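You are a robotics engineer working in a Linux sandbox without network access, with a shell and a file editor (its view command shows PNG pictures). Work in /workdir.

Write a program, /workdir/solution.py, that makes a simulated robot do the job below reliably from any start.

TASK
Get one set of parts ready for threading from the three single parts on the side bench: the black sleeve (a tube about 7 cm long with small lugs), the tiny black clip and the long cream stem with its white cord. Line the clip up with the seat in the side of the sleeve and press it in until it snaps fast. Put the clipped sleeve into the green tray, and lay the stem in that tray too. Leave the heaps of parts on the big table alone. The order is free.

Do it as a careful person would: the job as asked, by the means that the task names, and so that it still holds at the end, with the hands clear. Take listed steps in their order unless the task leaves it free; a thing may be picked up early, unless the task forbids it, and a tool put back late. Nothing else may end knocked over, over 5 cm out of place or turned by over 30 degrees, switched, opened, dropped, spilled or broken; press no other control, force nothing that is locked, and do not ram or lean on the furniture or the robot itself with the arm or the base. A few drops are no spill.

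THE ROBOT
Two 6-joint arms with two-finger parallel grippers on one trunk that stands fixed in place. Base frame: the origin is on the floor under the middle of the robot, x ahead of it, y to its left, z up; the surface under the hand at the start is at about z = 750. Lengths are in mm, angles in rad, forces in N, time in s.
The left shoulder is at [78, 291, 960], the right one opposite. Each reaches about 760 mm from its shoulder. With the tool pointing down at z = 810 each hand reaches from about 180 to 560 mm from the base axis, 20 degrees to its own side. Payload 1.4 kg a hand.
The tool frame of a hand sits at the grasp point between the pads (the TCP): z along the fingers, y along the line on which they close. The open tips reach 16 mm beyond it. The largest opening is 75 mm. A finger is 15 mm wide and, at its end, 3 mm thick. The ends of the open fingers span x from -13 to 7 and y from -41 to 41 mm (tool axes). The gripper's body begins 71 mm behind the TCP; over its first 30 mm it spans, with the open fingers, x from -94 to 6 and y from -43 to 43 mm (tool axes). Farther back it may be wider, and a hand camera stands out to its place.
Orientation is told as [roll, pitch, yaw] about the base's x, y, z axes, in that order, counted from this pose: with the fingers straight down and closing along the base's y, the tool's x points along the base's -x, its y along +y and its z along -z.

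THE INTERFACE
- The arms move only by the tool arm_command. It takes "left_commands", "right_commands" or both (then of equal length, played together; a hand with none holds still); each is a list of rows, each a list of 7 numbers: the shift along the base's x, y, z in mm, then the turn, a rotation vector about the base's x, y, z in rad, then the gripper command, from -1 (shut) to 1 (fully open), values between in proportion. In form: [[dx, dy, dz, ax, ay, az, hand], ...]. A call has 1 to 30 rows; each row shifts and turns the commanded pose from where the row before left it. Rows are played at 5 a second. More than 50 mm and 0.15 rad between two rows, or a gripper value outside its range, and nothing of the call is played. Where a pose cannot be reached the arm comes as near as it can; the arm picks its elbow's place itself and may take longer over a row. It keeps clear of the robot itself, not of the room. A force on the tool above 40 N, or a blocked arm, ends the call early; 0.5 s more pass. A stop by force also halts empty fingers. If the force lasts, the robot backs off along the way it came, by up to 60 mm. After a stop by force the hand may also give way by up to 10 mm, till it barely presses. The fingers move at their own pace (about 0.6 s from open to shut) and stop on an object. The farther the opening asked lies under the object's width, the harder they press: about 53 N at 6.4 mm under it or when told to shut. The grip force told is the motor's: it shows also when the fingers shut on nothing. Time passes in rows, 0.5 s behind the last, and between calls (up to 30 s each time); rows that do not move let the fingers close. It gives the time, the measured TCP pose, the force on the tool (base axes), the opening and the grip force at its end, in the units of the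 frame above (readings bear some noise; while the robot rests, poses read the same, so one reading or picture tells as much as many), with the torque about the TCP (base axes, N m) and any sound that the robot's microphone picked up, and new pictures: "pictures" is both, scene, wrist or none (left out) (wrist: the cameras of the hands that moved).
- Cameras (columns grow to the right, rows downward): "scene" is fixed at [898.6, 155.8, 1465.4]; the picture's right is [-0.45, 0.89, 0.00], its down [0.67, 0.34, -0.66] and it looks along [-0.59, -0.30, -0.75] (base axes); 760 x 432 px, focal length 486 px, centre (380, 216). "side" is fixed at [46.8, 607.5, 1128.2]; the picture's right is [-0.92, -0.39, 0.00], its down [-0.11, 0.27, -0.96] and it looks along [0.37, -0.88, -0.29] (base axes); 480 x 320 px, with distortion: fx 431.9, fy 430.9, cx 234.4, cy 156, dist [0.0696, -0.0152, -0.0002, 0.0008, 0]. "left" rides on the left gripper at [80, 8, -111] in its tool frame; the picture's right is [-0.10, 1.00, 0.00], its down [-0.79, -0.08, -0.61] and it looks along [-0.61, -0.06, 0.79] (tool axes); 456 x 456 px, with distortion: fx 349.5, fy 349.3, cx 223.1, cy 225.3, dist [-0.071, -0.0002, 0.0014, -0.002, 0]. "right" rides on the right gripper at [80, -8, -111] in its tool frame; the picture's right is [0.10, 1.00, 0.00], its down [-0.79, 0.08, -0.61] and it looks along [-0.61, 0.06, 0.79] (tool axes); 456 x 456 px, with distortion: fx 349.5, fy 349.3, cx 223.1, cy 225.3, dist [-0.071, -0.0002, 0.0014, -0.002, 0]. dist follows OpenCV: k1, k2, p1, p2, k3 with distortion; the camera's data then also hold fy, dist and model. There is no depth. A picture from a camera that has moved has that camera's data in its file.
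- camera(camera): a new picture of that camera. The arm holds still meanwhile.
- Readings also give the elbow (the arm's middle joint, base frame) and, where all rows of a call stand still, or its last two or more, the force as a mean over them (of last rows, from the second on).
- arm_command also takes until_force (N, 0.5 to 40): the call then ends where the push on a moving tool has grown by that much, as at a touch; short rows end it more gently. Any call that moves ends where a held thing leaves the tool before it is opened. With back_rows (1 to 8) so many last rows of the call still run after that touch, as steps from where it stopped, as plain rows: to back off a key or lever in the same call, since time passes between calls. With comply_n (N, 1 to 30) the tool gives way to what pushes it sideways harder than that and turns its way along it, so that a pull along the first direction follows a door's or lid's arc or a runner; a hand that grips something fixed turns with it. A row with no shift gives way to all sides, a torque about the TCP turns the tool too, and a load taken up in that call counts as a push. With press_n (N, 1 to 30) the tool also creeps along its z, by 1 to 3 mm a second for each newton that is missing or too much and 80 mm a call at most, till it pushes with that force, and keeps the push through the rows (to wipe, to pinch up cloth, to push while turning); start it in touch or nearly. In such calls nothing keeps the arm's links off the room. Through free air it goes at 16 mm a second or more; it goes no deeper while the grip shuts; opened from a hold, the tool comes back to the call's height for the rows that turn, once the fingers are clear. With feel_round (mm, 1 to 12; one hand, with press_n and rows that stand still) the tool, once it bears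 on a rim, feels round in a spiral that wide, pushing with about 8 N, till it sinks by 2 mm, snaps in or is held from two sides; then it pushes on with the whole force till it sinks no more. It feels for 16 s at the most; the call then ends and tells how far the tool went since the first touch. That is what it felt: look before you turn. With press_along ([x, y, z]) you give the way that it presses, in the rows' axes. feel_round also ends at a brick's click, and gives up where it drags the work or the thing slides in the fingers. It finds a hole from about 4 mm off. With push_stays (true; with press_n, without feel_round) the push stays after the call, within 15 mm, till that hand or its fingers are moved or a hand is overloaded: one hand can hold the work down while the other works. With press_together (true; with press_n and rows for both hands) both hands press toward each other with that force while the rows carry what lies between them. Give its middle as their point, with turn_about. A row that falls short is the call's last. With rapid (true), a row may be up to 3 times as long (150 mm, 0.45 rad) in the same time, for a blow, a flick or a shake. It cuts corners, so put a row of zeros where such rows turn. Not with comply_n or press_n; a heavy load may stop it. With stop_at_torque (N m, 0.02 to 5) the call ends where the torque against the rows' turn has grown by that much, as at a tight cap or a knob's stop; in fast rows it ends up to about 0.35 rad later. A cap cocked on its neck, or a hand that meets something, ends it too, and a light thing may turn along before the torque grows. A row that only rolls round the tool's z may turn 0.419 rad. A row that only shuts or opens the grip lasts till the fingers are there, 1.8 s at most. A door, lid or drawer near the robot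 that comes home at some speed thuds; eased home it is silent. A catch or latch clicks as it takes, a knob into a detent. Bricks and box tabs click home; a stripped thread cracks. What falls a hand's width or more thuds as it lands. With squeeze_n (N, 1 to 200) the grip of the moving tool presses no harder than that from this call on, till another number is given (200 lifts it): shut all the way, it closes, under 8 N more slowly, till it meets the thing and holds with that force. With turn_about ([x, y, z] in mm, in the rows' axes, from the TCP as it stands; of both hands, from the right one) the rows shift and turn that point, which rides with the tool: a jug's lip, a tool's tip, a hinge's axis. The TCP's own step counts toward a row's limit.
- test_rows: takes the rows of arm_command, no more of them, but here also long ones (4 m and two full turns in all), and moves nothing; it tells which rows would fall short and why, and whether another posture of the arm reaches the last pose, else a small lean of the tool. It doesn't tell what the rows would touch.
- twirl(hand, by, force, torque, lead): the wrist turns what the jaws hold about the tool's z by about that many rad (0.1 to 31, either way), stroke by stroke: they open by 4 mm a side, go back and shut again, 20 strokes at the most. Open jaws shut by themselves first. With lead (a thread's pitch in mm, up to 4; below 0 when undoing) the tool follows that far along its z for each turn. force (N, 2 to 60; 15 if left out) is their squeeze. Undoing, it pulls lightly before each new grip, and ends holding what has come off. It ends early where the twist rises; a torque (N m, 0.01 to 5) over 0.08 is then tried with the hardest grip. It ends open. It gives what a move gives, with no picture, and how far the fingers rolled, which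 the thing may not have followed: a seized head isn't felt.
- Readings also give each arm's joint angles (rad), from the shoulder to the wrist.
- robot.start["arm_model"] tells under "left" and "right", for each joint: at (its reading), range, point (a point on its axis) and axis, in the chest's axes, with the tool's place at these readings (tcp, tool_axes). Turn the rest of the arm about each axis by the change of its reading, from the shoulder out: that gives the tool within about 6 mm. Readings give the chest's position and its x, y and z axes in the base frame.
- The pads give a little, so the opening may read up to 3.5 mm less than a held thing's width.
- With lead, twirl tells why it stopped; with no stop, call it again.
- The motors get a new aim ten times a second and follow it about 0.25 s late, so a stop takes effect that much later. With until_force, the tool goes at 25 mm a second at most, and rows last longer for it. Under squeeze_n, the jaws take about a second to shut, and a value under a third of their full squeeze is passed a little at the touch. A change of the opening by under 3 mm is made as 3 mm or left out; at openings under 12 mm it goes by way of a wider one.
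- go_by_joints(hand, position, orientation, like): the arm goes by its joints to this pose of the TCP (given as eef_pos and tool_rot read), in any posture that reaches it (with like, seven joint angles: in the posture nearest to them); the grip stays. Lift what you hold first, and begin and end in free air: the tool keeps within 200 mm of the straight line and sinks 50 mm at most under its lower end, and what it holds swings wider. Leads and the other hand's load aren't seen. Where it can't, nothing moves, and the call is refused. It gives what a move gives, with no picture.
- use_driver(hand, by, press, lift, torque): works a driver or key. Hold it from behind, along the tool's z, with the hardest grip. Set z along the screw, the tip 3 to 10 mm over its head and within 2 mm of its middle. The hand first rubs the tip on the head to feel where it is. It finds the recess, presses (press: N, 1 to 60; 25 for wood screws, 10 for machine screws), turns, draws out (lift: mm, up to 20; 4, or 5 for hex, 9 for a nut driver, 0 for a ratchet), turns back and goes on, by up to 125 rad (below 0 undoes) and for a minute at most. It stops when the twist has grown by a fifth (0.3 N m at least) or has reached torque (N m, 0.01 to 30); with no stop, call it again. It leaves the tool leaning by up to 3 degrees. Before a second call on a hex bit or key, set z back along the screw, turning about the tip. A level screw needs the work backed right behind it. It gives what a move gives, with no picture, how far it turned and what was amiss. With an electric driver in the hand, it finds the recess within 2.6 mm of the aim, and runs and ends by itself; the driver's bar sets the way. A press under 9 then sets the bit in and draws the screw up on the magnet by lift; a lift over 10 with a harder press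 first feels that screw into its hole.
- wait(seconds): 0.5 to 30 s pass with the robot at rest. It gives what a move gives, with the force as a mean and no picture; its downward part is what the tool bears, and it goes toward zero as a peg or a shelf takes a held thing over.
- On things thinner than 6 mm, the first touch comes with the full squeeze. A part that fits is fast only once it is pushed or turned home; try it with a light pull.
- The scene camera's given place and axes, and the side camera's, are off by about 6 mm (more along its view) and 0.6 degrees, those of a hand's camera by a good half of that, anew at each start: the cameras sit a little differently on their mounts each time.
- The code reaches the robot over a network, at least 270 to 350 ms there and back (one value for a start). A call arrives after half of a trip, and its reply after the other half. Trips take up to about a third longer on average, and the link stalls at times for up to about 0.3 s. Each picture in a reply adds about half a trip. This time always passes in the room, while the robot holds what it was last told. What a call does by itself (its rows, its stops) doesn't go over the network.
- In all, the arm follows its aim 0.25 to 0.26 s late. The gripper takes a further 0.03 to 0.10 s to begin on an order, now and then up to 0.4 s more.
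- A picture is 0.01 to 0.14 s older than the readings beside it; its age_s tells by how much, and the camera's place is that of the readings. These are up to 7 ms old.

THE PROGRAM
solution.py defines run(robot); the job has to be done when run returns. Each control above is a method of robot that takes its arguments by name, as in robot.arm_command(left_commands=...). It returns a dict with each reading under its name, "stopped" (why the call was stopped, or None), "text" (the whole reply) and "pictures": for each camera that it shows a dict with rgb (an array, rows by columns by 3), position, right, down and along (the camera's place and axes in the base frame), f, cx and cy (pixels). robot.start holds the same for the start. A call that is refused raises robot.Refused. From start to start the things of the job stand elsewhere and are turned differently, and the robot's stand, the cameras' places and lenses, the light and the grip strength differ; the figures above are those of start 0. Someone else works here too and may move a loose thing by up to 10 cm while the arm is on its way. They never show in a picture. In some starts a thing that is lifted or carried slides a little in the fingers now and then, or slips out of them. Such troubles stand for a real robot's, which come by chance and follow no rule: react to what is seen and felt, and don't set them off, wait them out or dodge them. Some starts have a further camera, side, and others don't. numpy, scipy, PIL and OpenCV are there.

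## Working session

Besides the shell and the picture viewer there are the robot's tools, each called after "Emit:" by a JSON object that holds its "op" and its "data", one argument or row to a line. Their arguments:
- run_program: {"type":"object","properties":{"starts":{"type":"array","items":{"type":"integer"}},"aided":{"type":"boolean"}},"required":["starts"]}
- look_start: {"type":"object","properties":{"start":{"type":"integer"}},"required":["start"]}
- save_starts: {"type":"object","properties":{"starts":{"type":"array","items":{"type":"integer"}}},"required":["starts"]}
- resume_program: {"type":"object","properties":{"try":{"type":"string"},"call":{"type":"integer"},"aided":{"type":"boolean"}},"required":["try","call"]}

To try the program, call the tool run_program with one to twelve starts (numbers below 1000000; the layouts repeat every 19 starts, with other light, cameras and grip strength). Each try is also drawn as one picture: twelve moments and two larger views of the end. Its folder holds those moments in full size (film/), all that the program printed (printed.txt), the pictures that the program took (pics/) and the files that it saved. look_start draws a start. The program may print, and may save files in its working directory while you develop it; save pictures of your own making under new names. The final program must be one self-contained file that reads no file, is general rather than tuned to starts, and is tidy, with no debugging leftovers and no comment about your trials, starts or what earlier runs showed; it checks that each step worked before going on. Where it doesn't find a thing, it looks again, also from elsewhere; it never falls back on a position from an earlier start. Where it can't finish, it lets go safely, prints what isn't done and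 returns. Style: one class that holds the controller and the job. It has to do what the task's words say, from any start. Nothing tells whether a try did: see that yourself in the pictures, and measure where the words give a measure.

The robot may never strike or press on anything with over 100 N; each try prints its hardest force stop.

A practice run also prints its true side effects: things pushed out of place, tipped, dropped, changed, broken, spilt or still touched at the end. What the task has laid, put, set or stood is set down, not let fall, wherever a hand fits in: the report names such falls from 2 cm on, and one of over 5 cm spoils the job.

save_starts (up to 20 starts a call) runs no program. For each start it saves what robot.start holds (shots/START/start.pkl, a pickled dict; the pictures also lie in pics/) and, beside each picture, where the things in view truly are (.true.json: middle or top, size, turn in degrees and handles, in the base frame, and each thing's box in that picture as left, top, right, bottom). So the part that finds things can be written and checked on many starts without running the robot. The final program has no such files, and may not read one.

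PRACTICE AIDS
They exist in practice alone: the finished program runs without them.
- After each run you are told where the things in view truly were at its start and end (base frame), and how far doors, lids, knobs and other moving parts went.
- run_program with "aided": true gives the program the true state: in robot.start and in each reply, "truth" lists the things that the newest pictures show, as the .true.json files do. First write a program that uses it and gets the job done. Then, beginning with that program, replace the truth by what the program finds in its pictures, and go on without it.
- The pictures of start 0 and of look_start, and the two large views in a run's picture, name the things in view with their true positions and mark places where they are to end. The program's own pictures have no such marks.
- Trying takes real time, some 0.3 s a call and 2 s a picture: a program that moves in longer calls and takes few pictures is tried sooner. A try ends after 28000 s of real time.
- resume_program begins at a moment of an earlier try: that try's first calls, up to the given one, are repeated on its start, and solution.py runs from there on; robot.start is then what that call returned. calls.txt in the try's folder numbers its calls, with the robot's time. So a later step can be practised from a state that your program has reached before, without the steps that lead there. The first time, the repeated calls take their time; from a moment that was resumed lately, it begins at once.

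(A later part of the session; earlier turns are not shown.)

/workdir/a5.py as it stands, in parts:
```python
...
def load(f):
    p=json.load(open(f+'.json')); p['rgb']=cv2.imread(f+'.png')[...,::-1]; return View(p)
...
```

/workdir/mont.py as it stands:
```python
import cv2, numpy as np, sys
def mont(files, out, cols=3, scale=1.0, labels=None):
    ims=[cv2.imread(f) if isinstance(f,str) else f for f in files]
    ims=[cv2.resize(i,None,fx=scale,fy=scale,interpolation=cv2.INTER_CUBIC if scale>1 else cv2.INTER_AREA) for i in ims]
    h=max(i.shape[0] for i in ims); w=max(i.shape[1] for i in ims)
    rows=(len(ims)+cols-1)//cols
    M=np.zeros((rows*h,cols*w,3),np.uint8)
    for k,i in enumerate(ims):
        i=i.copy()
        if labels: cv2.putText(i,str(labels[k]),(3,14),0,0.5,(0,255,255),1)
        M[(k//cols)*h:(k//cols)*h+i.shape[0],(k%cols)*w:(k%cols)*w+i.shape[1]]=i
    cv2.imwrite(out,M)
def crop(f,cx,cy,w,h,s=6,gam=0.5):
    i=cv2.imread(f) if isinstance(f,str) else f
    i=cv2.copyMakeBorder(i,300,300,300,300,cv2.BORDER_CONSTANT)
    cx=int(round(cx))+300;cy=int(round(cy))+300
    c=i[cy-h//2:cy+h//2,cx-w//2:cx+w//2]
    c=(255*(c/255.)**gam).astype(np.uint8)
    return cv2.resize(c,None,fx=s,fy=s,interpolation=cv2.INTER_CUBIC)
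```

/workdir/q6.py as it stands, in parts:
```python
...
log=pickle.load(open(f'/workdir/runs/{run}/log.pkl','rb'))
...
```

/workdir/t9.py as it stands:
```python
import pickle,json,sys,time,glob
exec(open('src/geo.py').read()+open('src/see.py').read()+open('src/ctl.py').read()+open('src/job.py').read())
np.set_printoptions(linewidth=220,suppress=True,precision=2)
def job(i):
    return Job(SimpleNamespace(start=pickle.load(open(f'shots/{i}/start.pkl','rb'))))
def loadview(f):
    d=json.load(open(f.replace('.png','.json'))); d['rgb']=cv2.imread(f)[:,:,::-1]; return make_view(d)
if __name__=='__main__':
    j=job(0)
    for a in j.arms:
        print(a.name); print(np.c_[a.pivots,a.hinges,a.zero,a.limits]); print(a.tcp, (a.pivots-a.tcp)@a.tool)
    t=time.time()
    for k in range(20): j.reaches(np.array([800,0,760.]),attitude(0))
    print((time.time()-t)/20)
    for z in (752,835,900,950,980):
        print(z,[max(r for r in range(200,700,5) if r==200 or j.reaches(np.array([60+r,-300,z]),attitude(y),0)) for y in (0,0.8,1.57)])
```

Emit:
{"op": "run_program", "data": {
  "starts": [133,135,136,137,138,140,141,142,144,145,146,147],
  "aided": true
}}

```text
start 133: the program ran to its end; ended at 378 s after 245 calls; force stops 0; side effects: none; picture: runs/055_start133/film.png
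truly, at the start (base frame, mm): spare black sleeve middle [294.0, -32.0, 758.0], turned -39.0 degrees; green tray middle [575.0, -173.0, 776.0], turned 2.0 degrees; spare stem middle [439.0, -74.0, 754.0], turned 10.0 degrees; loose clip middle [330.0, 70.0, 752.0], turned 180.0 degrees; stem's tied cord middle [339.0, -191.0, 752.0]
truly, at the end (base frame, mm): spare black sleeve middle [559.0, -262.0, 762.0], turned 94.0 degrees; green tray middle [536.0, -233.0, 772.0], turned 3.0 degrees; spare stem middle [501.0, -236.0, 759.0], turned -85.0 degrees; stem's tied cord middle [487.0, -164.0, 756.0]; white tip middle [512.0, -350.0, 757.0], turned to -1.2 degrees (shut 0.0, open 90.0); loose clip middle [559.0, -260.0, 771.0], turned -86.0 degrees
truly, parts that move: white tip turns from 0 (shut) to 90 (open) degrees: -1.2 at the start, -85.5 to -1.1 on the way, -1.2 at the end
  [5] MOVED tray [575.0, -173.0, 776.0] [537.0, -233.0, 776.0]
Setback: the tray has been moved.
   at [14]
  [200] heard: snap
Done.

start 135: the program ran to its end; ended at 307 s after 201 calls; force stops 0; side effects: none; picture: runs/055_start135/film.png
truly, at the start (base frame, mm): spare black sleeve middle [418.0, 144.0, 758.0], turned -70.0 degrees; green tray middle [525.0, -123.0, 776.0], turned 2.0 degrees; spare stem middle [389.0, -24.0, 754.0], turned 10.0 degrees; stem's tied cord middle [289.0, -141.0, 752.0]; loose clip middle [280.0, 120.0, 752.0], turned 180.0 degrees
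truly, at the end (base frame, mm): spare black sleeve middle [563.0, -57.0, 762.0], turned -91.0 degrees; green tray middle [531.0, -124.0, 772.0], turned 1.0 degrees; spare stem middle [503.0, -124.0, 759.0], turned 91.0 degrees; stem's tied cord middle [556.0, -213.0, 756.0]
truly, parts that move: white tip turns from 0 (shut) to 90 (open) degrees: -1.2 at the start, -85 to -1.2 on the way, -1.2 at the end
  [164] heard: snap
Done.

start 136: the program ran to its end; ended at 332 s after 216 calls; force stops 0; side effects: none; picture: runs/055_start136/film.png
truly, at the start (base frame, mm): spare black sleeve middle [334.0, 154.0, 758.0], turned 30.0 degrees; green tray middle [525.0, -123.0, 776.0], turned 2.0 degrees; spare stem middle [389.0, -24.0, 754.0], turned 10.0 degrees; loose clip middle [280.0, 120.0, 752.0], turned 180.0 degrees; stem's tied cord middle [289.0, -141.0, 752.0]
truly, at the end (base frame, mm): spare black sleeve middle [578.0, -52.0, 762.0], turned -90.0 degrees; green tray middle [527.0, -123.0, 772.0], turned 1.0 degrees; spare stem middle [498.0, -107.0, 759.0], turned 91.0 degrees; stem's tied cord middle [546.0, -193.0, 756.0]
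truly, parts that move: white tip turns from 0 (shut) to 90 (open) degrees: -1.2 at the start, -82.7 to -1 on the way, -1.2 at the end
  [177] heard: snap
Done.

start 137: the program ran to its end; ended at 326 s after 208 calls; force stops 0; side effects: none; picture: runs/055_start137/film.png
truly, at the start (base frame, mm): spare black sleeve middle [432.0, 133.0, 758.0], turned 14.0 degrees; green tray middle [575.0, -123.0, 776.0], turned 2.0 degrees; spare stem middle [439.0, -24.0, 754.0], turned 10.0 degrees; stem's tied cord middle [339.0, -141.0, 752.0]; loose clip middle [330.0, 120.0, 752.0], turned 180.0 degrees
truly, at the end (base frame, mm): spare black sleeve middle [642.0, -58.0, 762.0], turned -88.0 degrees; green tray middle [583.0, -126.0, 772.0], turned 1.0 degrees; spare stem middle [559.0, -121.0, 759.0], turned 93.0 degrees
truly, parts that move: white tip turns from 0 (shut) to 90 (open) degrees: -1.2 at the start, -80.1 to -1.2 on the way, -1.2 at the end
  [170] heard: snap
Done.

start 138: the program ran to its end; ended at 332 s after 208 calls; force stops 0; side effects: none; picture: runs/055_start138/film.png
truly, at the start (base frame, mm): spare black sleeve middle [394.0, 142.0, 758.0], turned -62.0 degrees; green tray middle [525.0, -173.0, 776.0], turned 2.0 degrees; spare stem middle [389.0, -74.0, 754.0], turned 10.0 degrees; loose clip middle [280.0, 70.0, 752.0], turned 180.0 degrees; stem's tied cord middle [289.0, -191.0, 752.0]
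truly, at the end (base frame, mm): spare black sleeve middle [592.0, -125.0, 762.0], turned -94.0 degrees; green tray middle [532.0, -183.0, 772.0], turned 1.0 degrees; spare stem middle [502.0, -165.0, 759.0], turned 91.0 degrees; stem's tied cord middle [552.0, -249.0, 756.0]; white tip middle [501.0, -51.0, 757.0], turned to -1.2 degrees (shut 0.0, open 90.0)
truly, parts that move: white tip turns from 0 (shut) to 90 (open) degrees: -1.2 at the start, -77.9 to -1.2 on the way, -1.2 at the end
  [170] heard: snap
Done.

start 140: the program ran to its end; ended at 310 s after 197 calls; force stops 0; side effects: none; picture: runs/055_start140/film.png
truly, at the start (base frame, mm): spare black sleeve middle [367.0, -20.0, 758.0], turned -142.0 degrees; green tray middle [623.0, 125.0, 776.0], turned 92.0 degrees; spare stem middle [524.0, -11.0, 754.0], turned 100.0 degrees; loose clip middle [380.0, -120.0, 752.0], turned -90.0 degrees; stem's tied cord middle [641.0, -111.0, 752.0]
truly, at the end (base frame, mm): spare black sleeve middle [579.0, 107.0, 762.0], turned 1.0 degrees; green tray middle [636.0, 129.0, 772.0], turned 92.0 degrees; spare stem middle [629.0, 159.0, 759.0], turned -176.0 degrees; white tip middle [514.0, 152.0, 757.0], turned to -1.2 degrees (shut 0.0, open 90.0)
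truly, parts that move: white tip turns from 0 (shut) to 90 (open) degrees: -1.2 at the start, -70.6 to -0.8 on the way, -1.2 at the end
  [161] heard: snap
Done.

start 141: the program ran to its end; ended at 424 s after 291 calls; force stops 0; side effects: none; picture: runs/055_start141/film.png
truly, at the start (base frame, mm): spare black sleeve middle [400.0, 204.0, 758.0], turned 168.0 degrees; green tray middle [575.0, -73.0, 776.0], turned 2.0 degrees; spare stem middle [439.0, 26.0, 754.0], turned 10.0 degrees; loose clip middle [330.0, 170.0, 752.0], turned 180.0 degrees; stem's tied cord middle [339.0, -91.0, 752.0]
truly, at the end (base frame, mm): spare black sleeve middle [631.0, -15.0, 762.0], turned 95.0 degrees; green tray middle [583.0, -77.0, 772.0], turned 1.0 degrees; spare stem middle [553.0, -96.0, 759.0], turned 93.0 degrees
truly, parts that move: white tip turns from 0 (shut) to 90 (open) degrees: -1.2 at the start, -90 to -1.2 on the way, -1.2 at the end
  [164] MOVED sleeve [400.0, 203.0, 758.0] [412.0, 196.0, 758.0]
  [164] MOVED clip [400.0, 203.0, 769.0] [410.0, 196.0, 768.0]
Setback: the sleeve has gone from its place.
   at [166]
Setback: neither arm can reach.
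   at [196]
Setback: neither arm can reach.
   at [216]
  [253] heard: snap
Done.

start 142: the program ran to its end; ended at 320 s after 203 calls; force stops 0; side effects: none; picture: runs/055_start142/film.png
truly, at the start (base frame, mm): spare black sleeve middle [288.0, -89.0, 758.0], turned -64.0 degrees; green tray middle [575.0, -223.0, 776.0], turned 2.0 degrees; spare stem middle [439.0, -124.0, 754.0], turned 10.0 degrees; loose clip middle [330.0, 20.0, 752.0], turned 180.0 degrees; stem's tied cord middle [339.0, -241.0, 752.0]
truly, at the end (base frame, mm): spare black sleeve middle [611.0, -257.0, 762.0], turned -93.0 degrees; green tray middle [577.0, -227.0, 772.0], turned 1.0 degrees; spare stem middle [544.0, -230.0, 758.0], turned -90.0 degrees; white tip middle [545.0, -344.0, 757.0], turned to -4.7 degrees (shut 0.0, open 90.0); stem's tied cord middle [533.0, -152.0, 755.0]; loose clip middle [611.0, -259.0, 771.0], turned -92.0 degrees
truly, parts that move: white tip turns from 0 (shut) to 90 (open) degrees: -1.2 at the start, -83.8 to -0 on the way, -4.7 at the end
  [163] heard: snap
Done.

start 144: the program ran to its end; ended at 381 s after 236 calls; force stops 0; side effects: none; picture: runs/055_start144/film.png
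truly, at the start (base frame, mm): spare black sleeve middle [382.0, -16.0, 758.0], turned 28.0 degrees; green tray middle [623.0, 126.0, 776.0], turned 92.0 degrees; spare stem middle [524.0, -11.0, 754.0], turned 100.0 degrees; loose clip middle [380.0, -120.0, 752.0], turned -90.0 degrees
truly, at the end (base frame, mm): spare black sleeve middle [561.0, 102.0, 762.0], turned 1.0 degrees; green tray middle [631.0, 122.0, 772.0], turned 91.0 degrees; spare stem middle [612.0, 153.0, 759.0], turned -179.0 degrees; white tip middle [510.0, 151.0, 770.0], turned to 88.7 degrees (shut 0.0, open 90.0); loose clip middle [563.0, 102.0, 771.0], turned -179.0 degrees
truly, parts that move: white tip turns from 0 (shut) to 90 (open) degrees: -1.2 at the start, -73.1 to 88.9 on the way, 88.7 at the end
  [22] stopped in row 10 (left hand): the held thing left the tool; the commanded pose is now the measured one
Setback: stopped in row 10 (left hand): the held thing left the tool; the commanded pose is now the measured one.
   at [22]
  [97] stopped in row 5 (left hand): the held thing left the tool; the commanded pose is now the measured one
Setback: stopped in row 5 (left hand): the held thing left the tool; the commanded pose is now the measured one.
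   at [97]
  [193] heard: snap
Done.

start 145: the program ran to its end; ended at 295 s after 202 calls; force stops 0; side effects: none; picture: runs/055_start145/film.png
truly, at the start (base frame, mm): spare black sleeve middle [420.0, 150.0, 758.0], turned 7.0 degrees; green tray middle [575.0, -73.0, 776.0], turned 2.0 degrees; spare stem middle [439.0, 26.0, 754.0], turned 10.0 degrees; stem's tied cord middle [339.0, -91.0, 752.0]; loose clip middle [330.0, 170.0, 752.0], turned 180.0 degrees
truly, at the end (base frame, mm): spare black sleeve middle [633.0, 8.0, 762.0], turned -88.0 degrees; green tray middle [578.0, -67.0, 772.0], turned 1.0 degrees; spare stem middle [540.0, -71.0, 759.0], turned 81.0 degrees
truly, parts that move: white tip turns from 0 (shut) to 90 (open) degrees: -1.2 at the start, -90 to 7.3 on the way, -1.2 at the end
  [164] heard: snap
Done.

start 146: the program ran to its end; ended at 311 s after 207 calls; force stops 0; side effects: none; picture: runs/055_start146/film.png
truly, at the start (base frame, mm): spare black sleeve middle [384.0, 51.0, 758.0], turned -85.0 degrees; green tray middle [525.0, -173.0, 776.0], turned 2.0 degrees; spare stem middle [389.0, -74.0, 754.0], turned 10.0 degrees; loose clip middle [280.0, 70.0, 752.0], turned 180.0 degrees; stem's tied cord middle [289.0, -191.0, 752.0]
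truly, at the end (base frame, mm): spare black sleeve middle [553.0, -153.0, 762.0], turned -84.0 degrees; green tray middle [522.0, -178.0, 772.0], turned 2.0 degrees; spare stem middle [491.0, -173.0, 759.0], turned 94.0 degrees; stem's tied cord middle [558.0, -238.0, 756.0]; loose clip middle [553.0, -155.0, 771.0], turned 97.0 degrees; white tip middle [483.0, -59.0, 757.0], turned to -1.2 degrees (shut 0.0, open 90.0)
truly, parts that move: white tip turns from 0 (shut) to 90 (open) degrees: -1.2 at the start, -81.6 to -1.2 on the way, -1.2 at the end
  [162] heard: snap
Done.

start 147: the program ran to its end; ended at 331 s after 219 calls; force stops 0; side effects: none; picture: runs/055_start147/film.png
truly, at the start (base frame, mm): spare black sleeve middle [332.0, 80.0, 758.0], turned -102.0 degrees; green tray middle [525.0, -173.0, 776.0], turned 2.0 degrees; spare stem middle [389.0, -74.0, 754.0], turned 10.0 degrees; loose clip middle [280.0, 70.0, 752.0], turned 180.0 degrees; stem's tied cord middle [289.0, -191.0, 752.0]
truly, at the end (base frame, mm): spare black sleeve middle [630.0, -67.0, 762.0], turned -90.0 degrees; green tray middle [551.0, -182.0, 772.0], turned -2.0 degrees; spare stem middle [599.0, -134.0, 758.0], turned 105.0 degrees
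truly, parts that move: white tip turns from 0 (shut) to 90 (open) degrees: -1.2 at the start, -73.9 to 14.7 on the way, 14.7 at the end
  [173] heard: snap
Done.
```

```bash
cd /workdir && cp -r src old/src_055 && cat ends.py && python3 ends.py 055 && cat runs/055_start141/more.txt | sed -n '1,200p' | cut -c1-220 | tail -n +20
```

```text
import glob,sys
from t9 import *
from mont import mont
ims=[];L=[]
for d in sorted(sum((glob.glob(f'runs/{r}_start*') for r in sys.argv[1:]),[]),key=lambda d:int(d.split('start')[1])):
    f=sorted(glob.glob(d+'/pics/*scene.png'))[-1]; v=loadview(f); r,c=np.nonzero(cv2.morphologyEx(v.green.astype(np.uint8),cv2.MORPH_OPEN,disc(7))); x,y=int(c.mean()),int(r.mean())
    im=cv2.copyMakeBorder(cv2.imread(f),200,200,200,200,0)[y+85:y+315,x+60:x+340]; ims.append(im); L.append(d[5:])
mont(ims,'v/a.png',4 if len(ims)>6 else 3,1.1 if len(ims)>6 else 1.3,L)
[91] r clasp tray 2.7 [ 458.3 -226.4  775.7]
[104] r search tray 0 [587.3 -82.1 746.9   0.    0.    1.6]
[104] r left the clip is not fast in the sleeve the sleeve is not in the tray
[105] r search sleeve 0 [414.  196.  758.4   0.    0.    2.9]
[106] r search clip 0 [341.3 163.2 752.5   0.    0.    2.7]
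[112] l hand [[-0.51 -0.23 -0.53] [-0.82 -0.74 -0.03] [-0.62 -0.78  0.87]] [-0.46 -0.74  0.1 ] [ 0.06  1.33 -2.91] 0.94
[114] l recognise sleeve [398.9 203.8 760.1] [ -0.4   0.  168.1] 1.93
[116] l recognise clip [330.7 169.5 752.5] [  0.   0. 176.] 3.12
[120] l recognise clip [330.  170.4 752.5] [  0.    0.  176.5] 2.86
[123] l track clip [329.3 169.2 752.5] [  0.    0.  176.8] 2.80
[127] l table 752.71
[130] l track clip [327.4 167.7 755.2] [  0.    0.  177.9] 1.48
[130] l pick [-1.8  0.4 -0.3] [ 0.  -0.2  1. ]
[132] l clasp clip 6.1 [329.2 167.8 754.3]
[134] l in hand -4.30 7.00 1.60 6.1 | true [61.  49.8 21. ] dy9 t0,0 S400,204
[137] l recognise sleeve [399.3 205.3 759.8] [  0.9   0.  168.2] 1.64
[138] l in hand -4.30 6.90 1.60 6.1 | true [ -7.  -19.9  32. ] dy0 t1,0 S400,204
[141] l track sleeve [399.  203.5 760.5] [  0.7   0.  168. ] 1.57
[141] l seat False [-4.  -3.2 11.2] 11.16 [0.2 0.5 0.3] 2.60 -1.00 | true [-2.3 -3.6 21. ] dy0 t1,0 S400,204
[144] l track sleeve [398.8 203.4 760.8] [  0.2   0.  168.1] 1.45
[144] l seat False [ 1.5 -0.1  4.5] 4.54 [0.1 0.1 0.3] 1.50 -1.00 | true [ 4.1 -0.1 14. ] dy0 t1,0 S400,204
[147] l track sleeve [398.9 203.6 760.9] [  0.8   0.  168.2] 1.50
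[147] l seat False [-0.6  0.5  6. ] 5.97 [0.2 0.3 0.4] 1.30 -1.00 | true [ 2.   0.4 16. ] dy0 t1,0 S400,204
[150] l track sleeve [398.5 202.8 760.6] [  0.8   0.  167.9] 1.43
[150] l seat True [-0.5 -0.   0.4] 0.32 [0.2 0.4 0.2] 2.70 -1.00 | true [ 2.2 -0.6 10. ] dy0 t1,0 S400,203
[153] l after open | true [ 0.  0. 11.] dy-7 t8,0 S400,203
[157] l track sleeve [399.6 202.5 759.9] [  0.5   0.  168.3] 1.56
[157] l seat False [-5.9  0.6 20.9] 20.94 [0.7 2.2 0.9] 1.00 -1.00 | true [ 0.  0. 11.] dy-7 t8,0 S400,203
[160] l track sleeve [399.3 202.9 760.3] [  0.7   0.  167.8] 1.60
[160] l seat False [1.1 0.3 5.1] 5.14 [0.4 0.1 0.3] 2.40 -1.00 | true [ 0.  0. 11.] dy-7 t8,0 S400,203
[163] l track sleeve [399.2 202.2 760.2] [  0.9   0.  167.8] 1.54
[163] l seat True [-2.  -0.4  0.4] 1.64 [0.7 0.1 0.7] 3.60 -1.00 | true [ 0.  0. 11.] dy-7 t1,0 S400,203
  [164] MOVED sleeve [400.0, 203.0, 758.0] [412.0, 196.0, 758.0]
  [164] MOVED clip [400.0, 203.0, 769.0] [410.0, 196.0, 768.0]
[166] l track sleeve [393.3 202.4 764.6] [  0.5   0.  166.5] 0.35
[166] SETBACK the sleeve has gone from its place
[171] r search tray 0 [586.8 -81.9 749.5   0.    0.    1.6]
[171] r left the clip is not fast in the sleeve the sleeve is not in the tray
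[172] r search sleeve 0 [424.5 188.5 758.4   0.    0.    2.9]
[188] r search clip 6 [ 453.4 -408.4  752.5    0.     0.     2.3]
[194] r hand [[ 1.27 -1.01  1.06] [ 0.88 -0.73  0.99] [ 0.64 -0.45  1.28]] [-0.4   1.96  0.44] [-0.06  0.01  0.15] 0.95
[196] r recognise clip [ 433.1 -443.6  752.5] [  0.    0.  159.9] 1.23
[196] SETBACK neither arm can reach
[199] r search tray 0 [586.7 -81.9 749.9   0.    0.    1.6]
[199] r left the clip is not fast in the sleeve the sleeve is not in the tray
[200] r search sleeve 0 [424.8 188.5 758.4   0.    0.    2.9]
[214] r search clip 6 [ 456.6 -401.1  752.5    0.     0.     2.5]
[216] r recognise clip [ 440.8 -439.5  752.5] [  0.    0.  150.5] 0.86
[216] r recognise clip [ 589.  -460.4  752.5] [  0.    0.  198.1] 0.95
[216] r recognise clip [ 454.1 -408.   752.5] [  0.    0.  158.3] 1.15
[216] SETBACK neither arm can reach
[219] r search tray 0 [586.9 -82.  750.2   0.    0.    1.6]
[219] r left the clip is not fast in the sleeve the sleeve is not in the tray
[220] r search sleeve 0 [424.6 188.4 758.4   0.    0.    2.9]
[237] l recognise sleeve [410.1 196.1 760.3] [ -0.2   0.  170.2] 1.79
[240] l recognise sleeve [411.5 197.6 760.5] [  0.1   0.  170.5] 1.74
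[244] l track sleeve [410.6 195.8 760.2] [  0.3   0.  170.3] 1.61
[244] l seat False [-1.1 -4.9 13.1] 13.12 [ 0.   0.5 -0.3] 1.80 -1.00 | true [ 2.   0.3 10. ] dy2 t0,0 S412,196
[247] l track sleeve [410.4 195.6 760.9] [  0.1   0.  170.2] 1.68
[247] l seat False [-0.2  0.1  4.4] 4.43 [-0.   0.3 -0.6] 1.60 -1.00 | true [ 2.   0.3 10. ] dy2 t0,0 S412,196
[250] l track sleeve [410.4 195.6 760.3] [  0.5   0.  170. ] 1.62
[250] l seat True [-1.4 -0.5  0.4] 0.68 [ 0.   0.5 -0.8] 3.20 -1.00 | true [ 2.   0.3 10. ] dy2 t0,0 S412,196
[251] l push 6 [-0.2 -0.3 -0.9] [-1.3  0.6  9.6]
[252] l push 9 [-0.2 -0.1 -1.4] [ 1.2  0.3 11.6]
  [253] heard: snap
[253] l push 12 [-0.5 -0.1 -2.6] [-0.9  0.8 14.4]
[255] l after press | true [2.  0.3 9. ] dy2 t0,0 S411,196
[258] r search tray 0 [587.  -82.1 750.1   0.    0.    1.6]
[258] r left the sleeve is not in the tray
[259] r search sleeve 0 [424.  188.6 758.4   0.    0.    2.9]
[262] l recognise sleeve [411.  196.3 760.3] [  0.1   0.  170.5] 1.93
[262] l sleeve plan [-19.6   0.   -6.    0.5   3.1] [625.   -3.1 760.9  -0.5   0.    1.6]
[267] l recognise sleeve [409.7 195.4 760.2] [  0.5   0.  170.4] 1.66
[272] l clasp sleeve 18. [428.9 191.4 754.2]
[278] l walls [-6.3 -7.7  0.   0.   0.   0. ]
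[288] l stowed sleeve True
[291] r search tray 0 [591.8 -85.4 750.1   0.    0.    1.6]
[291] r left
```

View /workdir/v/a.png

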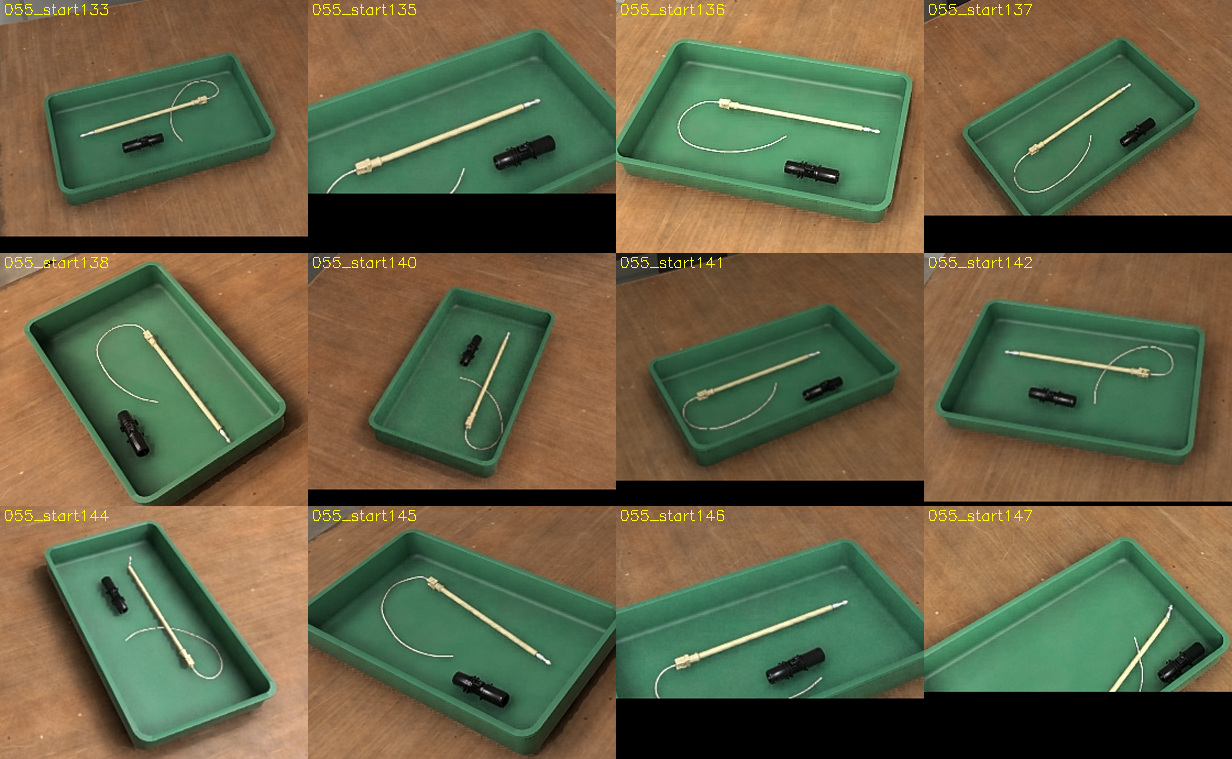

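```bash
cd /workdir && cat lg.py q8.py q6.py && python3 - <<'E'
import pickle,numpy as np
L=pickle.load(open('runs/055_start141/log.pkl','rb'))
for n in range(150,168):
    k,kw,o=L[n-1]
    t={x['name'].split()[-1]:x for x in o.get('truth',[])}
    print(n,k,o['clock'],o['left_eef_pos'],o['left_force'],o['left_finger_gap'],[ (a,t[a]['centre'],t[a].get('yaw'),t[a].get('tilt')) for a in ('sleeve','clip') if a in t])
    if k=='arm_command' and n in(161,162,164,165): print(np.array(kw['left_commands']))
E
```

```text
"""replay helper: views as the job saw them"""
from t9 import *
from mont import mont
def pics(run):
    return sorted(glob.glob(f'runs/{run}/pics/*.png'))
def picat(run,n):
    """picture file of spy call n (1-based)"""
    log=pickle.load(open(f'runs/{run}/log.pkl','rb'))
    k=sum(1 for c in log[:n] if c[0]=='camera')
    return [f for f in pics(run) if not f.split('/')[-1].startswith('000')][k-1]
class Rep(Job):
    pass
def jobat(run,n,arm=None):
    """a Job with the hand calibration as logged up to call n, and the view of that call"""
    import re
    log=pickle.load(open(f'runs/{run}/log.pkl','rb')); i=int(run.split('start')[1])
    st=pickle.load(open(f'shots/{i%19}/start.pkl','rb')); f=picat(run,n)
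    d=json.load(open(f.replace('.png','.json'))); d['rgb']=cv2.imread(f)[:,:,::-1]
    cam=log[n-1][1]['camera']
    j=Job(SimpleNamespace(start=st,camera=lambda camera:{'pictures':{cam:d}})); j.state={**st,**([{}]+[c[2] for c in log[:n] if c[0]=='arm_command'])[-1]}
    for l in open(f'runs/{run}/more.txt'):
        m=re.match(r'\[(\d+)\] (\w) hand (.*)',l)
        if m and int(m[1])<n:
            a=j.arms['lr'.index(m[2])]; v=re.findall(r'\[([^\[\]]*)\]',m[3]); 
            a.tilt=np.radians(np.array(v[-2].split(),float))
            if float(l.split()[-1])>0.6: a.fingers=a.fingers+np.array(v[-1].split(),float)
    if cam=='scene': return j,j.overview()
    j.arm=j.arms[HANDS.index(cam)]
    return j,j.look()
def truthat(run,n):
    T={}
    for k,kw,o in pickle.load(open(f'runs/{run}/log.pkl','rb'))[:n]:
        for t in o.get('truth',[]): T[t['name'].split()[-1]]=t
    return {k:np.r_[t['centre'],0,0,np.radians(t.get('yaw',0))] for k,t in T.items()}
def show(v,masks=(),parts=()):
    im=np.ascontiguousarray((255*(v.rgb/255)**0.7).astype(np.uint8)[:,:,::-1])
    for m,c in zip(masks,((0,0,255),(255,0,0),(0,255,255))):
        cv2.drawContours(im,cv2.findContours(m.astype(np.uint8),cv2.RETR_LIST,cv2.CHAIN_APPROX_NONE)[0],-1,c,1)
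    for p,c in zip(parts,((255,0,255),(255,255,0))):
        a,b,bl,n=outline(v,p,4); C=np.vstack(p)
        if len(a):
            for q in project(v,C[a]*(1-bl)+C[b]*bl): cv2.circle(im,tuple(q.round().astype(int).tolist()),1,c,-1)
    return im
from lg import *
import sys
from mont import crop
run=sys.argv[1]; ims=[];L=[]
for n in map(int,sys.argv[2:]):
    j,v=jobat(run,n); tip,axes=j.pose(); c=project(v,tip)[0]
    ims.append(crop(picat(run,n),c[0],c[1]-15,100,130,4,0.55)); L.append(n)
mont(ims,'v/a.png',4,0.8,L)
import pickle,sys
run,a,b,arm=sys.argv[1],int(sys.argv[2]),int(sys.argv[3]),sys.argv[4]; names=sys.argv[5:]
log=pickle.load(open(f'/workdir/runs/{run}/log.pkl','rb'))
for n,(k,kw,o) in enumerate(log[a-1:b],a):
    if k=='camera': print(n,'camera',kw['camera']); continue
    T={t['name'].split()[-1]:t for t in o.get('truth',[])}
    rows=next(v for kk,v in kw.items() if kk.endswith('commands')); s=[round(sum(r[i] for r in rows),1) for i in range(3)]
    print(n,len(rows),s,o.get(arm+'_eef_pos'),o.get(arm+'_finger_gap'),o.get(arm+'_force'),[(x,T[x]['centre'],T[x].get('yaw'),T[x].get('tilt')) for x in names if x in T])Traceback (most recent call last):
  File "<stdin>", line 6, in <module>
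KeyError: 'clock'
```

```bash
cd /workdir && python3 q6.py 055_start141 150 168 left sleeve clip; python3 q8.py 055_start141 157 160 163 166; cat runs/055_start147/more.txt | cut -c1-200
```

```text
150 camera left
151 2 [6.6, -3.4, 12.8] [402.0, 201.2, 785.1] 6.1 [-2.7, 1.2, -0.6] [('sleeve', [400.0, 203.0, 758.0], 168.0, 0), ('clip', [401.0, 202.0, 770.0], 168.0, 2)]
152 4 [0.0, 0.0, 0.0] [401.9, 200.7, 785.2] 25.2 [0.6, -0.2, -1.2] [('sleeve', [400.0, 203.0, 758.0], 168.0, 0), ('clip', [400.0, 203.0, 769.0], 161.0, 8)]
153 3 [2.8, -0.8, 14.8] [402.5, 200.4, 796.3] 25.2 [0.3, -0.4, -2.9] [('sleeve', [400.0, 203.0, 758.0], 168.0, 0), ('clip', [400.0, 203.0, 769.0], 161.0, 8)]
154 4 [0.0, 0.0, 0.0] [402.7, 200.4, 796.3] 2.4 [1.4, -0.5, -2.1] [('sleeve', [400.0, 203.0, 758.0], 168.0, 0), ('clip', [400.0, 203.0, 769.0], 161.0, 8)]
155 3 [0.2, 0.0, 15.0] [403.2, 200.4, 811.5] 2.4 [-0.6, -0.6, -2.2] [('sleeve', [400.0, 203.0, 758.0], 168.0, 0), ('clip', [400.0, 203.0, 769.0], 161.0, 8)]
156 12 [-5.4, 1.4, -16.8] [403.7, 199.7, 805.8] 2.4 [0.4, 0.9, 1.0] [('sleeve', [400.0, 203.0, 758.0], 168.0, 0), ('clip', [400.0, 203.0, 769.0], 161.0, 8)]
157 camera left
158 3 [5.9, -2.1, 26.1] [403.8, 199.8, 821.1] 2.4 [-1.6, 0.9, -2.0] [('sleeve', [400.0, 203.0, 758.0], 168.0, 0), ('clip', [400.0, 203.0, 769.0], 161.0, 8)]
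159 12 [-11.6, 3.9, -41.5] [397.4, 201.8, 790.3] 2.4 [0.4, 0.3, 2.4] [('sleeve', [400.0, 203.0, 758.0], 168.0, 0), ('clip', [400.0, 203.0, 769.0], 161.0, 8)]
160 camera left
161 3 [5.2, -1.9, 25.7] [396.9, 201.9, 805.0] 2.4 [0.0, 0.4, -2.3] [('sleeve', [400.0, 203.0, 758.0], 168.0, 0), ('clip', [400.0, 203.0, 769.0], 161.0, 8)]
162 12 [-4.4, 2.0, -32.3] [399.6, 201.6, 786.7] 2.4 [-0.9, 1.0, 3.6] [('sleeve', [400.0, 203.0, 758.0], 168.0, 0), ('clip', [400.0, 203.0, 769.0], 161.0, 1)]
163 camera left
164 3 [7.1, -2.3, 29.0] [400.1, 201.4, 802.0] 2.4 [3.8, -0.4, -2.1] [('sleeve', [412.0, 196.0, 758.0], 170.0, 0), ('clip', [410.0, 196.0, 768.0], 172.0, 0)]
165 12 [-8.3, 2.3, -29.0] [397.5, 201.9, 784.1] 2.4 [-0.5, 1.3, 0.8] [('sleeve', [412.0, 196.0, 758.0], 170.0, 0), ('clip', [410.0, 196.0, 768.0], 172.0, 0)]
166 camera left
167 4 [0.0, 0.0, 0.0] [397.7, 201.5, 783.7] 30.3 [-0.4, -0.8, 0.8] [('sleeve', [412.0, 196.0, 758.0], 170.0, 0), ('clip', [410.0, 196.0, 768.0], 172.0, 0)]
168 3 [5.9, -2.2, 55.7] [398.4, 201.3, 830.0] 30.3 [1.1, 0.5, -1.5] [('sleeve', [412.0, 196.0, 758.0], 170.0, 0), ('clip', [410.0, 196.0, 768.0], 172.0, 0)]
[3] r search tray 0 [ 522.4 -165.9  748.1    0.     0.     1.6]
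[3] r left the stem is not in the tray the clip is not fast in the sleeve the sleeve is not in the tray
[4] r search stem 0 [283.1 -86.8 753.5   0.    0.    0.2]
[11] r hand [[-2.77  4.89 -1.64] [ 1.42  5.72  2.  ]] [1.05 5.24 0.18] [-0.77 -2.51 -2.55] 0.94
[14] r tray [ 0.  98.5 24.   0.   0. ] [  3.2 -17.3   0.1   0.    0.   -0. ] [ -20. -100.    0.    0.    0.    0.]
[19] r clasp tray 2.6 [ 430.1 -185.9  775. ]
[33] r search tray 0 [ 503.7 -264.9  748.3    0.     0.     1.6]
[33] r left the stem is not in the tray the tray is not back in its place the clip is not fast in the sleeve the sleeve is not in the tray
[34] r search stem 0 [281.9 -86.1 753.5   0.    0.    0.2]
[42] r hand [[ 0.59 -1.44  0.75] [-0.07 -0.67 -2.2 ] [-0.16 -0.26 -2.63]] [ 0.6   4.58 -1.18] [-0.02 -0.01 -0.09] 0.94
[44] r stem [289.9 -79.3 753.5   0.    0.    0.2]
[44] r stem plan [50.   0.  -3.   0.2  0. ] [ 476.8 -357.8  756.     0.     0.     1.6]
[53] r clasp stem 4.7 [339.6 -70.4 757.9]
[61] r walls [-6.2  1.9  0.   0.   0.  -0.1]
[71] r stowed stem True
[74] r search tray 0 [ 509.3 -265.1  748.9    0.     0.     1.6]
[74] r left the tray is not back in its place the clip is not fast in the sleeve the sleeve is not in the tray
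[82] r hand [[-0.19  0.52  0.73] [ 0.72  0.35 -0.44] [-0.56 -0.31 -3.03]] [ 0.6   4.77 -2.1 ] [ 0.05  0.01 -0.  ] 0.94
[85] r tray [ 0.  98.5 24.   0.   0. ] [  2.2 -34.4  -0.    0.    0.   -0. ] [13.  99.2  0.   0.   0.   0. ]
[90] r clasp tray 2.6 [ 410.6 -299.6  774.3]
[103] r search tray 0 [ 521.8 -170.2  746.2    0.     0.     1.6]
[103] r left the clip is not fast in the sleeve the sleeve is not in the tray
[104] r search sleeve 0 [326.8  87.2 758.4   0.    0.    1.4]
[105] r search clip 0 [275.   76.4 752.5   0.    0.    3. ]
[111] l hand [[ 2.34 -2.52 -1.65] [ 2.24 -3.2  -0.81] [ 1.89 -3.39  0.86]] [ 3.55 -1.12 -0.53] [-2.49  2.58  0.63] 0.94
[113] l recognise sleeve [330.3  77.4 754. ] [  1.7   0.  259. ] 1.80
[116] l recognise clip [278.8  68.9 752.5] [  0.    0.  170.4] 2.79
[119] l recognise clip [278.9  70.6 752.5] [  0.    0.  178.7] 3.24
[122] l track clip [279.2  71.5 752.5] [  0.    0.  179.7] 2.49
[126] l table 751.77
[129] l track clip [276.5  72.  754.3] [  0.    0.  177.4] 1.75
[129] l pick [-3.9 -1.5 -0. ] [ 0.2  0.1 -1.6]
[132] l track clip [276.1  71.2 754.3] [  0.    0.  179.7] 1.42
[132] l pick [-1.2  1.9 -1.4] [0.1 0.1 0.9]
[135] l track clip [277.2  70.2 754.3] [  0.    0.  180.4] 1.65
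[135] l pick [1.  1.5 0.3] [0.2 0.2 1.7]
[137] l clasp clip 6.2 [276.3  72.2 754. ]
[139] l in hand -7.00 4.30 2.10 6.2 | true [ 19.8 -50.   17. ] dy-80 t1,0 S332,80
[141] l recognise sleeve [330.2  77.  755.6] [  1.8   0.  258.6] 1.63
[142] l in hand -6.90 4.30 2.10 6.2 | true [ 12.2 -18.9  34. ] dy181 t1,0 S332,80
[145] l track sleeve [330.5  76.8 754.5] [  0.3   0.  258.5] 1.84
[145] l seat False [ 1.1  2.7 16.7] 16.66 [ 0.9  1.2 -0.3] 1.20 1.00 | true [ 4.5  3.  25. ] dy180 t1,0 S332,80
[148] l track sleeve [330.   76.7 755.2] [  0.1   0.  258.6] 1.78
[148] l seat False [-0.7  0.7  5.2] 5.23 [-0.1  0.1 -0.4] 2.80 1.00 | true [ 2.   0.4 14. ] dy180 t1,0 S332,80
[151] l track sleeve [330.2  77.3 754.6] [  0.3   0.  258.7] 1.82
[151] l seat True [2.7 0.8 0.4] 1.96 [ 0.1  0.3 -0.2] 3.90 1.00 | true [ 4.9  1.  10. ] dy180 t1,0 S332,80
[154] l track sleeve [329.   77.4 754.6] [  0.2   0.  258.1] 1.83
[154] l seat True [-0.4  0.2  0.4] 1.32 [ 0.   0.3 -1. ] 4.10 1.00 | true [ 2.   0.4 10. ] dy181 t1,0 S331,80
[157] l after open | true [ 2.2 -0.6 10. ] dy180 t0,0 S331,80
[161] l track sleeve [329.3  76.7 754.3] [  0.4   0.  258.2] 1.78
[161] l seat False [ 2.2  5.6 16.7] 16.68 [ 0.8  1.1 -0.6] 1.50 1.00 | true [ 2.2 -0.6 10. ] dy180 t0,0 S331,80
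[164] l track sleeve [328.9  76.9 755.3] [  0.5   0.  257.9] 1.71
[164] l seat False [0.5 0.4 4.3] 4.26 [ 0.7  0.4 -0.8] 2.80 1.00 | true [ 2.2 -0.6 10. ] dy180 t0,0 S331,80
[167] l track sleeve [329.   76.9 754.9] [  1.2   0.  258. ] 1.87
[167] l seat True [ 0.2 -1.4  0.4] 1.44 [ 0.9  0.2 -0.8] 2.70 1.00 | true [ 2.2 -0.6 10. ] dy180 t0,0 S331,80
[170] l track sleeve [329.1  77.2 754.9] [  0.2   0.  258. ] 1.70
[170] l seat True [1.3 0.2 0.4] 1.24 [ 0.4 -0.1 -0.8] 3.40 1.00 | true [ 2.2 -0.6 10. ] dy181 t1,0 S331,80
[171] l push 6 [ 0.2  0.6 -0.8] [-0.1  0.1  9.3]
[172] l push 9 [-0.2  0.5 -1.5] [-0.9  1.  12.4]
  [173] heard: snap
[173] l push 12 [ 0.3  1.  -2.7] [-1.3  0.4 14.3]
[175] l after press | true [2.  0.4 9. ] dy180 t0,0 S331,80
[178] r search tray 0 [ 521.6 -170.   749.7    0.     0.     1.6]
[178] r left the sleeve is not in the tray
[179] r search sleeve 0 [325.8  87.9 758.4   0.    0.    1.4]
[186] r hand [[-0.85 -0.23  0.99] [-0.5  -0.08  4.93] [-0.99  0.04  3.55]] [0.08 5.37 1.06] [-0.   -0.01  0.01] 0.94
[188] r recognise sleeve [324.8 101.7 762.5] [  0.2   0.  259.1] 1.58
[188] r sleeve plan [-19.6   0.   -6.    0.3   3.1] [558.8 -90.7 760.9   0.5   0.    4.7]
[193] r recognise sleeve [325.8 100.9 770.7] [  1.    0.  258.9] 1.68
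[198] r clasp sleeve 18.2 [329.8 119.  765. ]
[204] r walls [38.4 23.2  0.   0.   0.   0. ]
[216] r stowed sleeve True
[219] r search tray 0 [ 547.  -173.4  750.     0.     0.     1.5]
[219] r left
```

View /workdir/runs/055_start147/film.png

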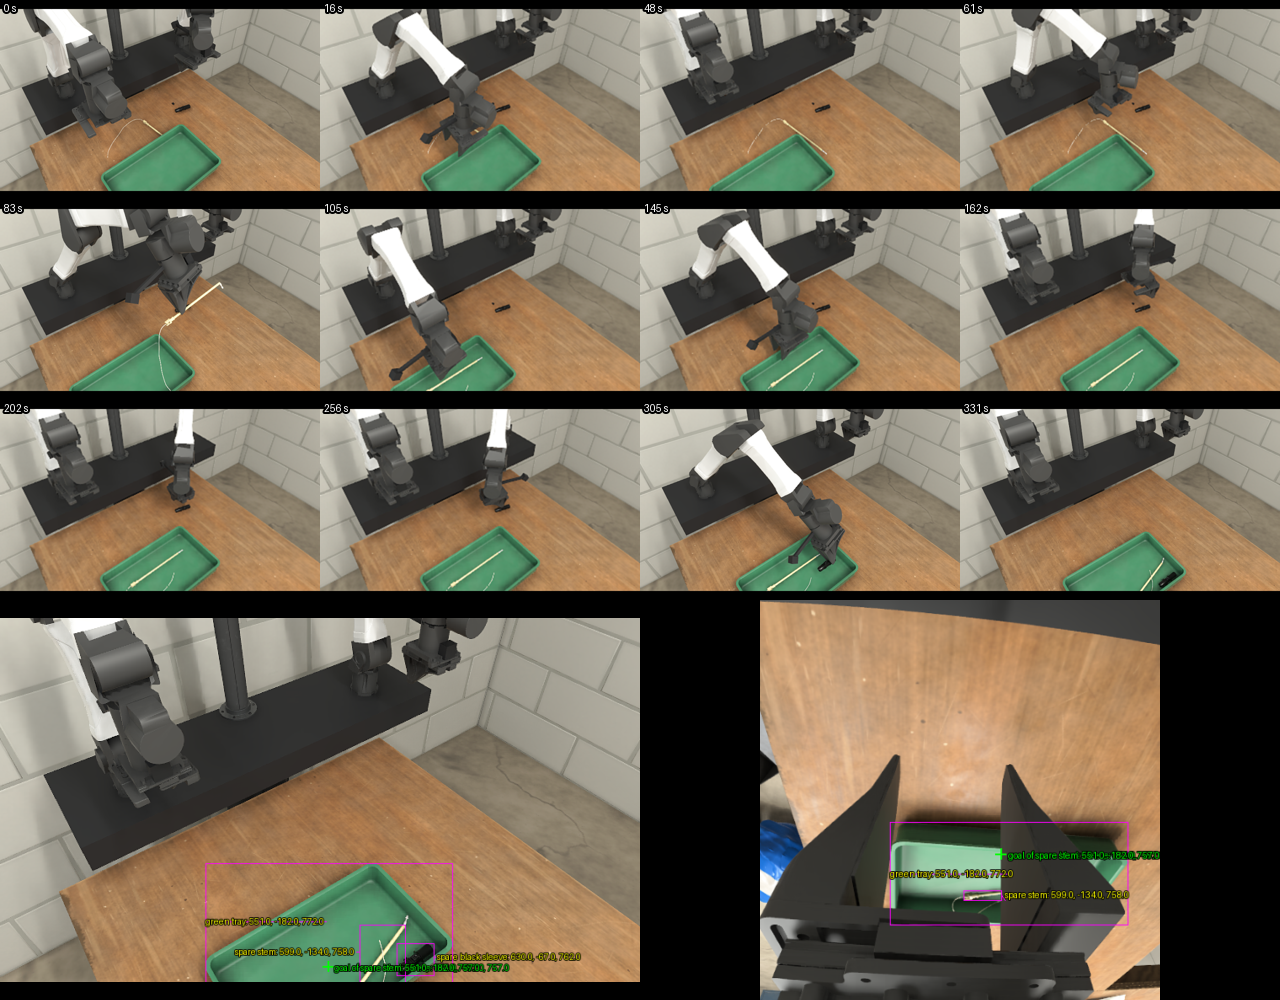

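```bash
cd /workdir && python3 q6.py 055_start147 196 219 right tray stem sleeve; cat q2.py; python3 q2.py 055_start147 200 219
```

```text
196 7 [0.0, 0.0, -25.1] [326.2, 115.7, 776.3] 39.8 [-4.0, -5.6, 10.0] [('tray', [526.0, -178.0, 772.0], 2.0, 0), ('stem', [494.0, -179.0, 759.0], 92.0, 90), ('sleeve', [331.0, 80.0, 758.0], -102.0, 0)]
197 2 [-0.1, 0.0, 19.5] [326.6, 115.6, 777.8] 39.8 [-2.3, -2.5, 4.6] [('tray', [526.0, -178.0, 772.0], 2.0, 0), ('stem', [494.0, -179.0, 759.0], 92.0, 90), ('sleeve', [331.0, 80.0, 758.0], -102.0, 0)]
198 4 [0.0, 0.0, 0.0] [327.9, 116.4, 778.0] 18.2 [-1.2, -0.7, 2.9] [('tray', [526.0, -178.0, 772.0], 2.0, 0), ('stem', [494.0, -179.0, 759.0], 92.0, 90), ('sleeve', [331.0, 80.0, 758.0], -102.0, 0)]
199 5 [5.2, 4.1, 40.8] [328.7, 114.3, 799.6] 18.2 [1.3, 2.3, -2.7] [('tray', [526.0, -178.0, 772.0], 2.0, 0), ('stem', [494.0, -179.0, 759.0], 92.0, 90), ('sleeve', [332.0, 78.0, 779.0], -102.0, 1)]
200 2 [0.0, 0.0, 28.8] [329.1, 114.5, 828.7] 18.2 [-0.8, -0.9, -3.0] [('tray', [526.0, -178.0, 772.0], 2.0, 0), ('stem', [494.0, -179.0, 759.0], 92.0, 90), ('sleeve', [332.0, 78.0, 808.0], -102.0, 1)]
201 9 [223.7, -189.7, -8.1] [552.2, -75.6, 830.1] 18.2 [-7.4, -2.9, 1.0] [('tray', [533.0, -195.0, 772.0], 1.0, 0), ('stem', [501.0, -195.0, 759.0], 92.0, 90), ('sleeve', [559.0, -100.0, 806.0], -90.0, 29)]
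202 1 [0.6, 0.4, -9.5] [553.4, -74.8, 821.6] 18.2 [-3.3, -0.7, 0.8] [('tray', [533.0, -195.0, 772.0], 1.0, 0), ('stem', [501.0, -195.0, 759.0], 92.0, 90), ('sleeve', [560.0, -100.0, 797.0], -89.0, 29)]
203 camera scene
204 camera right
205 4 [37.6, 22.7, -1.0] [595.2, -50.8, 824.1] 18.2 [-9.1, -5.0, 1.0] [('tray', [533.0, -195.0, 772.0], 1.0, 0), ('stem', [501.0, -195.0, 759.0], 92.0, 90), ('sleeve', [603.0, -78.0, 799.0], -89.0, 29)]
206 6 [-4.2, -1.3, -44.5] [596.0, -49.5, 791.4] 18.2 [2.3, 0.0, 2.2] [('tray', [533.0, -195.0, 772.0], 1.0, 0), ('stem', [501.0, -195.0, 759.0], 92.0, 90), ('sleeve', [604.0, -77.0, 767.0], -89.0, 29)]
207 2 [-5.0, -2.6, -11.8] [599.0, -48.5, 791.0] 18.2 [2.6, 1.3, 5.4] [('tray', [535.0, -193.0, 772.0], 0.0, 0), ('stem', [503.0, -193.0, 759.0], 91.0, 86), ('sleeve', [607.0, -76.0, 767.0], -89.0, 31)]
208 2 [-8.0, -3.6, -11.4] [598.5, -48.5, 789.9] 18.2 [-1.6, -0.4, 6.8] [('tray', [536.0, -193.0, 772.0], 0.0, 0), ('stem', [504.0, -193.0, 759.0], 91.0, 90), ('sleeve', [607.0, -76.0, 767.0], -89.0, 31)]
209 2 [-7.5, -3.6, -10.3] [598.5, -48.1, 789.2] 18.2 [-1.9, -1.2, 8.4] [('tray', [536.0, -193.0, 772.0], 0.0, 0), ('stem', [504.0, -193.0, 758.0], 91.0, 90), ('sleeve', [607.0, -76.0, 767.0], -89.0, 31)]
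210 8 [0.0, 0.0, -29.9] [615.5, -41.0, 788.1] 18.2 [-6.4, -3.3, 13.6] [('tray', [550.0, -182.0, 772.0], -2.0, 0), ('stem', [514.0, -188.0, 771.0], 87.0, 81), ('sleeve', [626.0, -68.0, 767.0], -89.0, 35)]
211 3 [17.0, 7.1, 28.8] [616.5, -40.0, 790.4] 18.2 [-2.2, -1.6, 8.6] [('tray', [551.0, -182.0, 772.0], -2.0, 0), ('stem', [599.0, -134.0, 758.0], 105.0, 2), ('sleeve', [627.0, -68.0, 767.0], -89.0, 35)]
212 4 [0.0, 0.0, 0.0] [620.5, -39.4, 795.1] 31.7 [0.0, -1.0, 6.9] [('tray', [551.0, -182.0, 772.0], -2.0, 0), ('stem', [598.0, -134.0, 758.0], 105.0, 0), ('sleeve', [630.0, -67.0, 762.0], -90.0, 0)]
213 8 [37.6, 16.9, 89.4] [621.3, -40.0, 817.3] 32.0 [-3.0, -1.6, -2.2] [('tray', [551.0, -182.0, 772.0], -2.0, 0), ('stem', [599.0, -134.0, 758.0], 105.0, 0), ('sleeve', [630.0, -67.0, 762.0], -90.0, 0)]
214 2 [-30.3, -12.1, 7.7] [596.1, -49.8, 835.3] 32.0 [8.7, 2.8, -2.1] [('tray', [551.0, -182.0, 772.0], -2.0, 0), ('stem', [599.0, -134.0, 758.0], 105.0, 0), ('sleeve', [630.0, -67.0, 762.0], -90.0, 0)]
215 4 [0.0, 0.0, 0.0] [594.6, -49.7, 834.0] 50.2 [3.8, 1.5, -1.3] [('tray', [551.0, -182.0, 772.0], -2.0, 0), ('stem', [599.0, -134.0, 758.0], 105.0, 0), ('sleeve', [630.0, -67.0, 762.0], -90.0, 0)]
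216 camera right
217 1 [-1.5, 0.1, 9.5] [589.2, -51.3, 835.3] 50.2 [3.1, 1.5, -2.5] [('tray', [551.0, -182.0, 772.0], -2.0, 0), ('stem', [599.0, -134.0, 758.0], 105.0, 0), ('sleeve', [630.0, -67.0, 762.0], -90.0, 0)]
218 20 [-378.5, -246.1, 118.1] [216.2, -292.6, 965.8] 50.2 [2.2, 0.8, 1.4] [('tray', [551.0, -182.0, 772.0], -2.0, 0), ('stem', [599.0, -134.0, 758.0], 105.0, 0), ('sleeve', [630.0, -67.0, 762.0], -90.0, 0)]
219 camera scene
from lg import *
import sys
run=sys.argv[1]; a,b=int(sys.argv[2]),int(sys.argv[3])
log=pickle.load(open(f'runs/{run}/log.pkl','rb'))
ims=[];L=[]
for n in range(a,b+1):
    if log[n-1][0]=='camera':
        im=cv2.imread(picat(run,n)); ims.append(im); L.append(f'{n} {log[n-1][1]["camera"]}')
mont(ims,'v/a.png',int(sys.argv[4]) if len(sys.argv)>4 else 3,float(sys.argv[5]) if len(sys.argv)>5 else 0.7,L)
```

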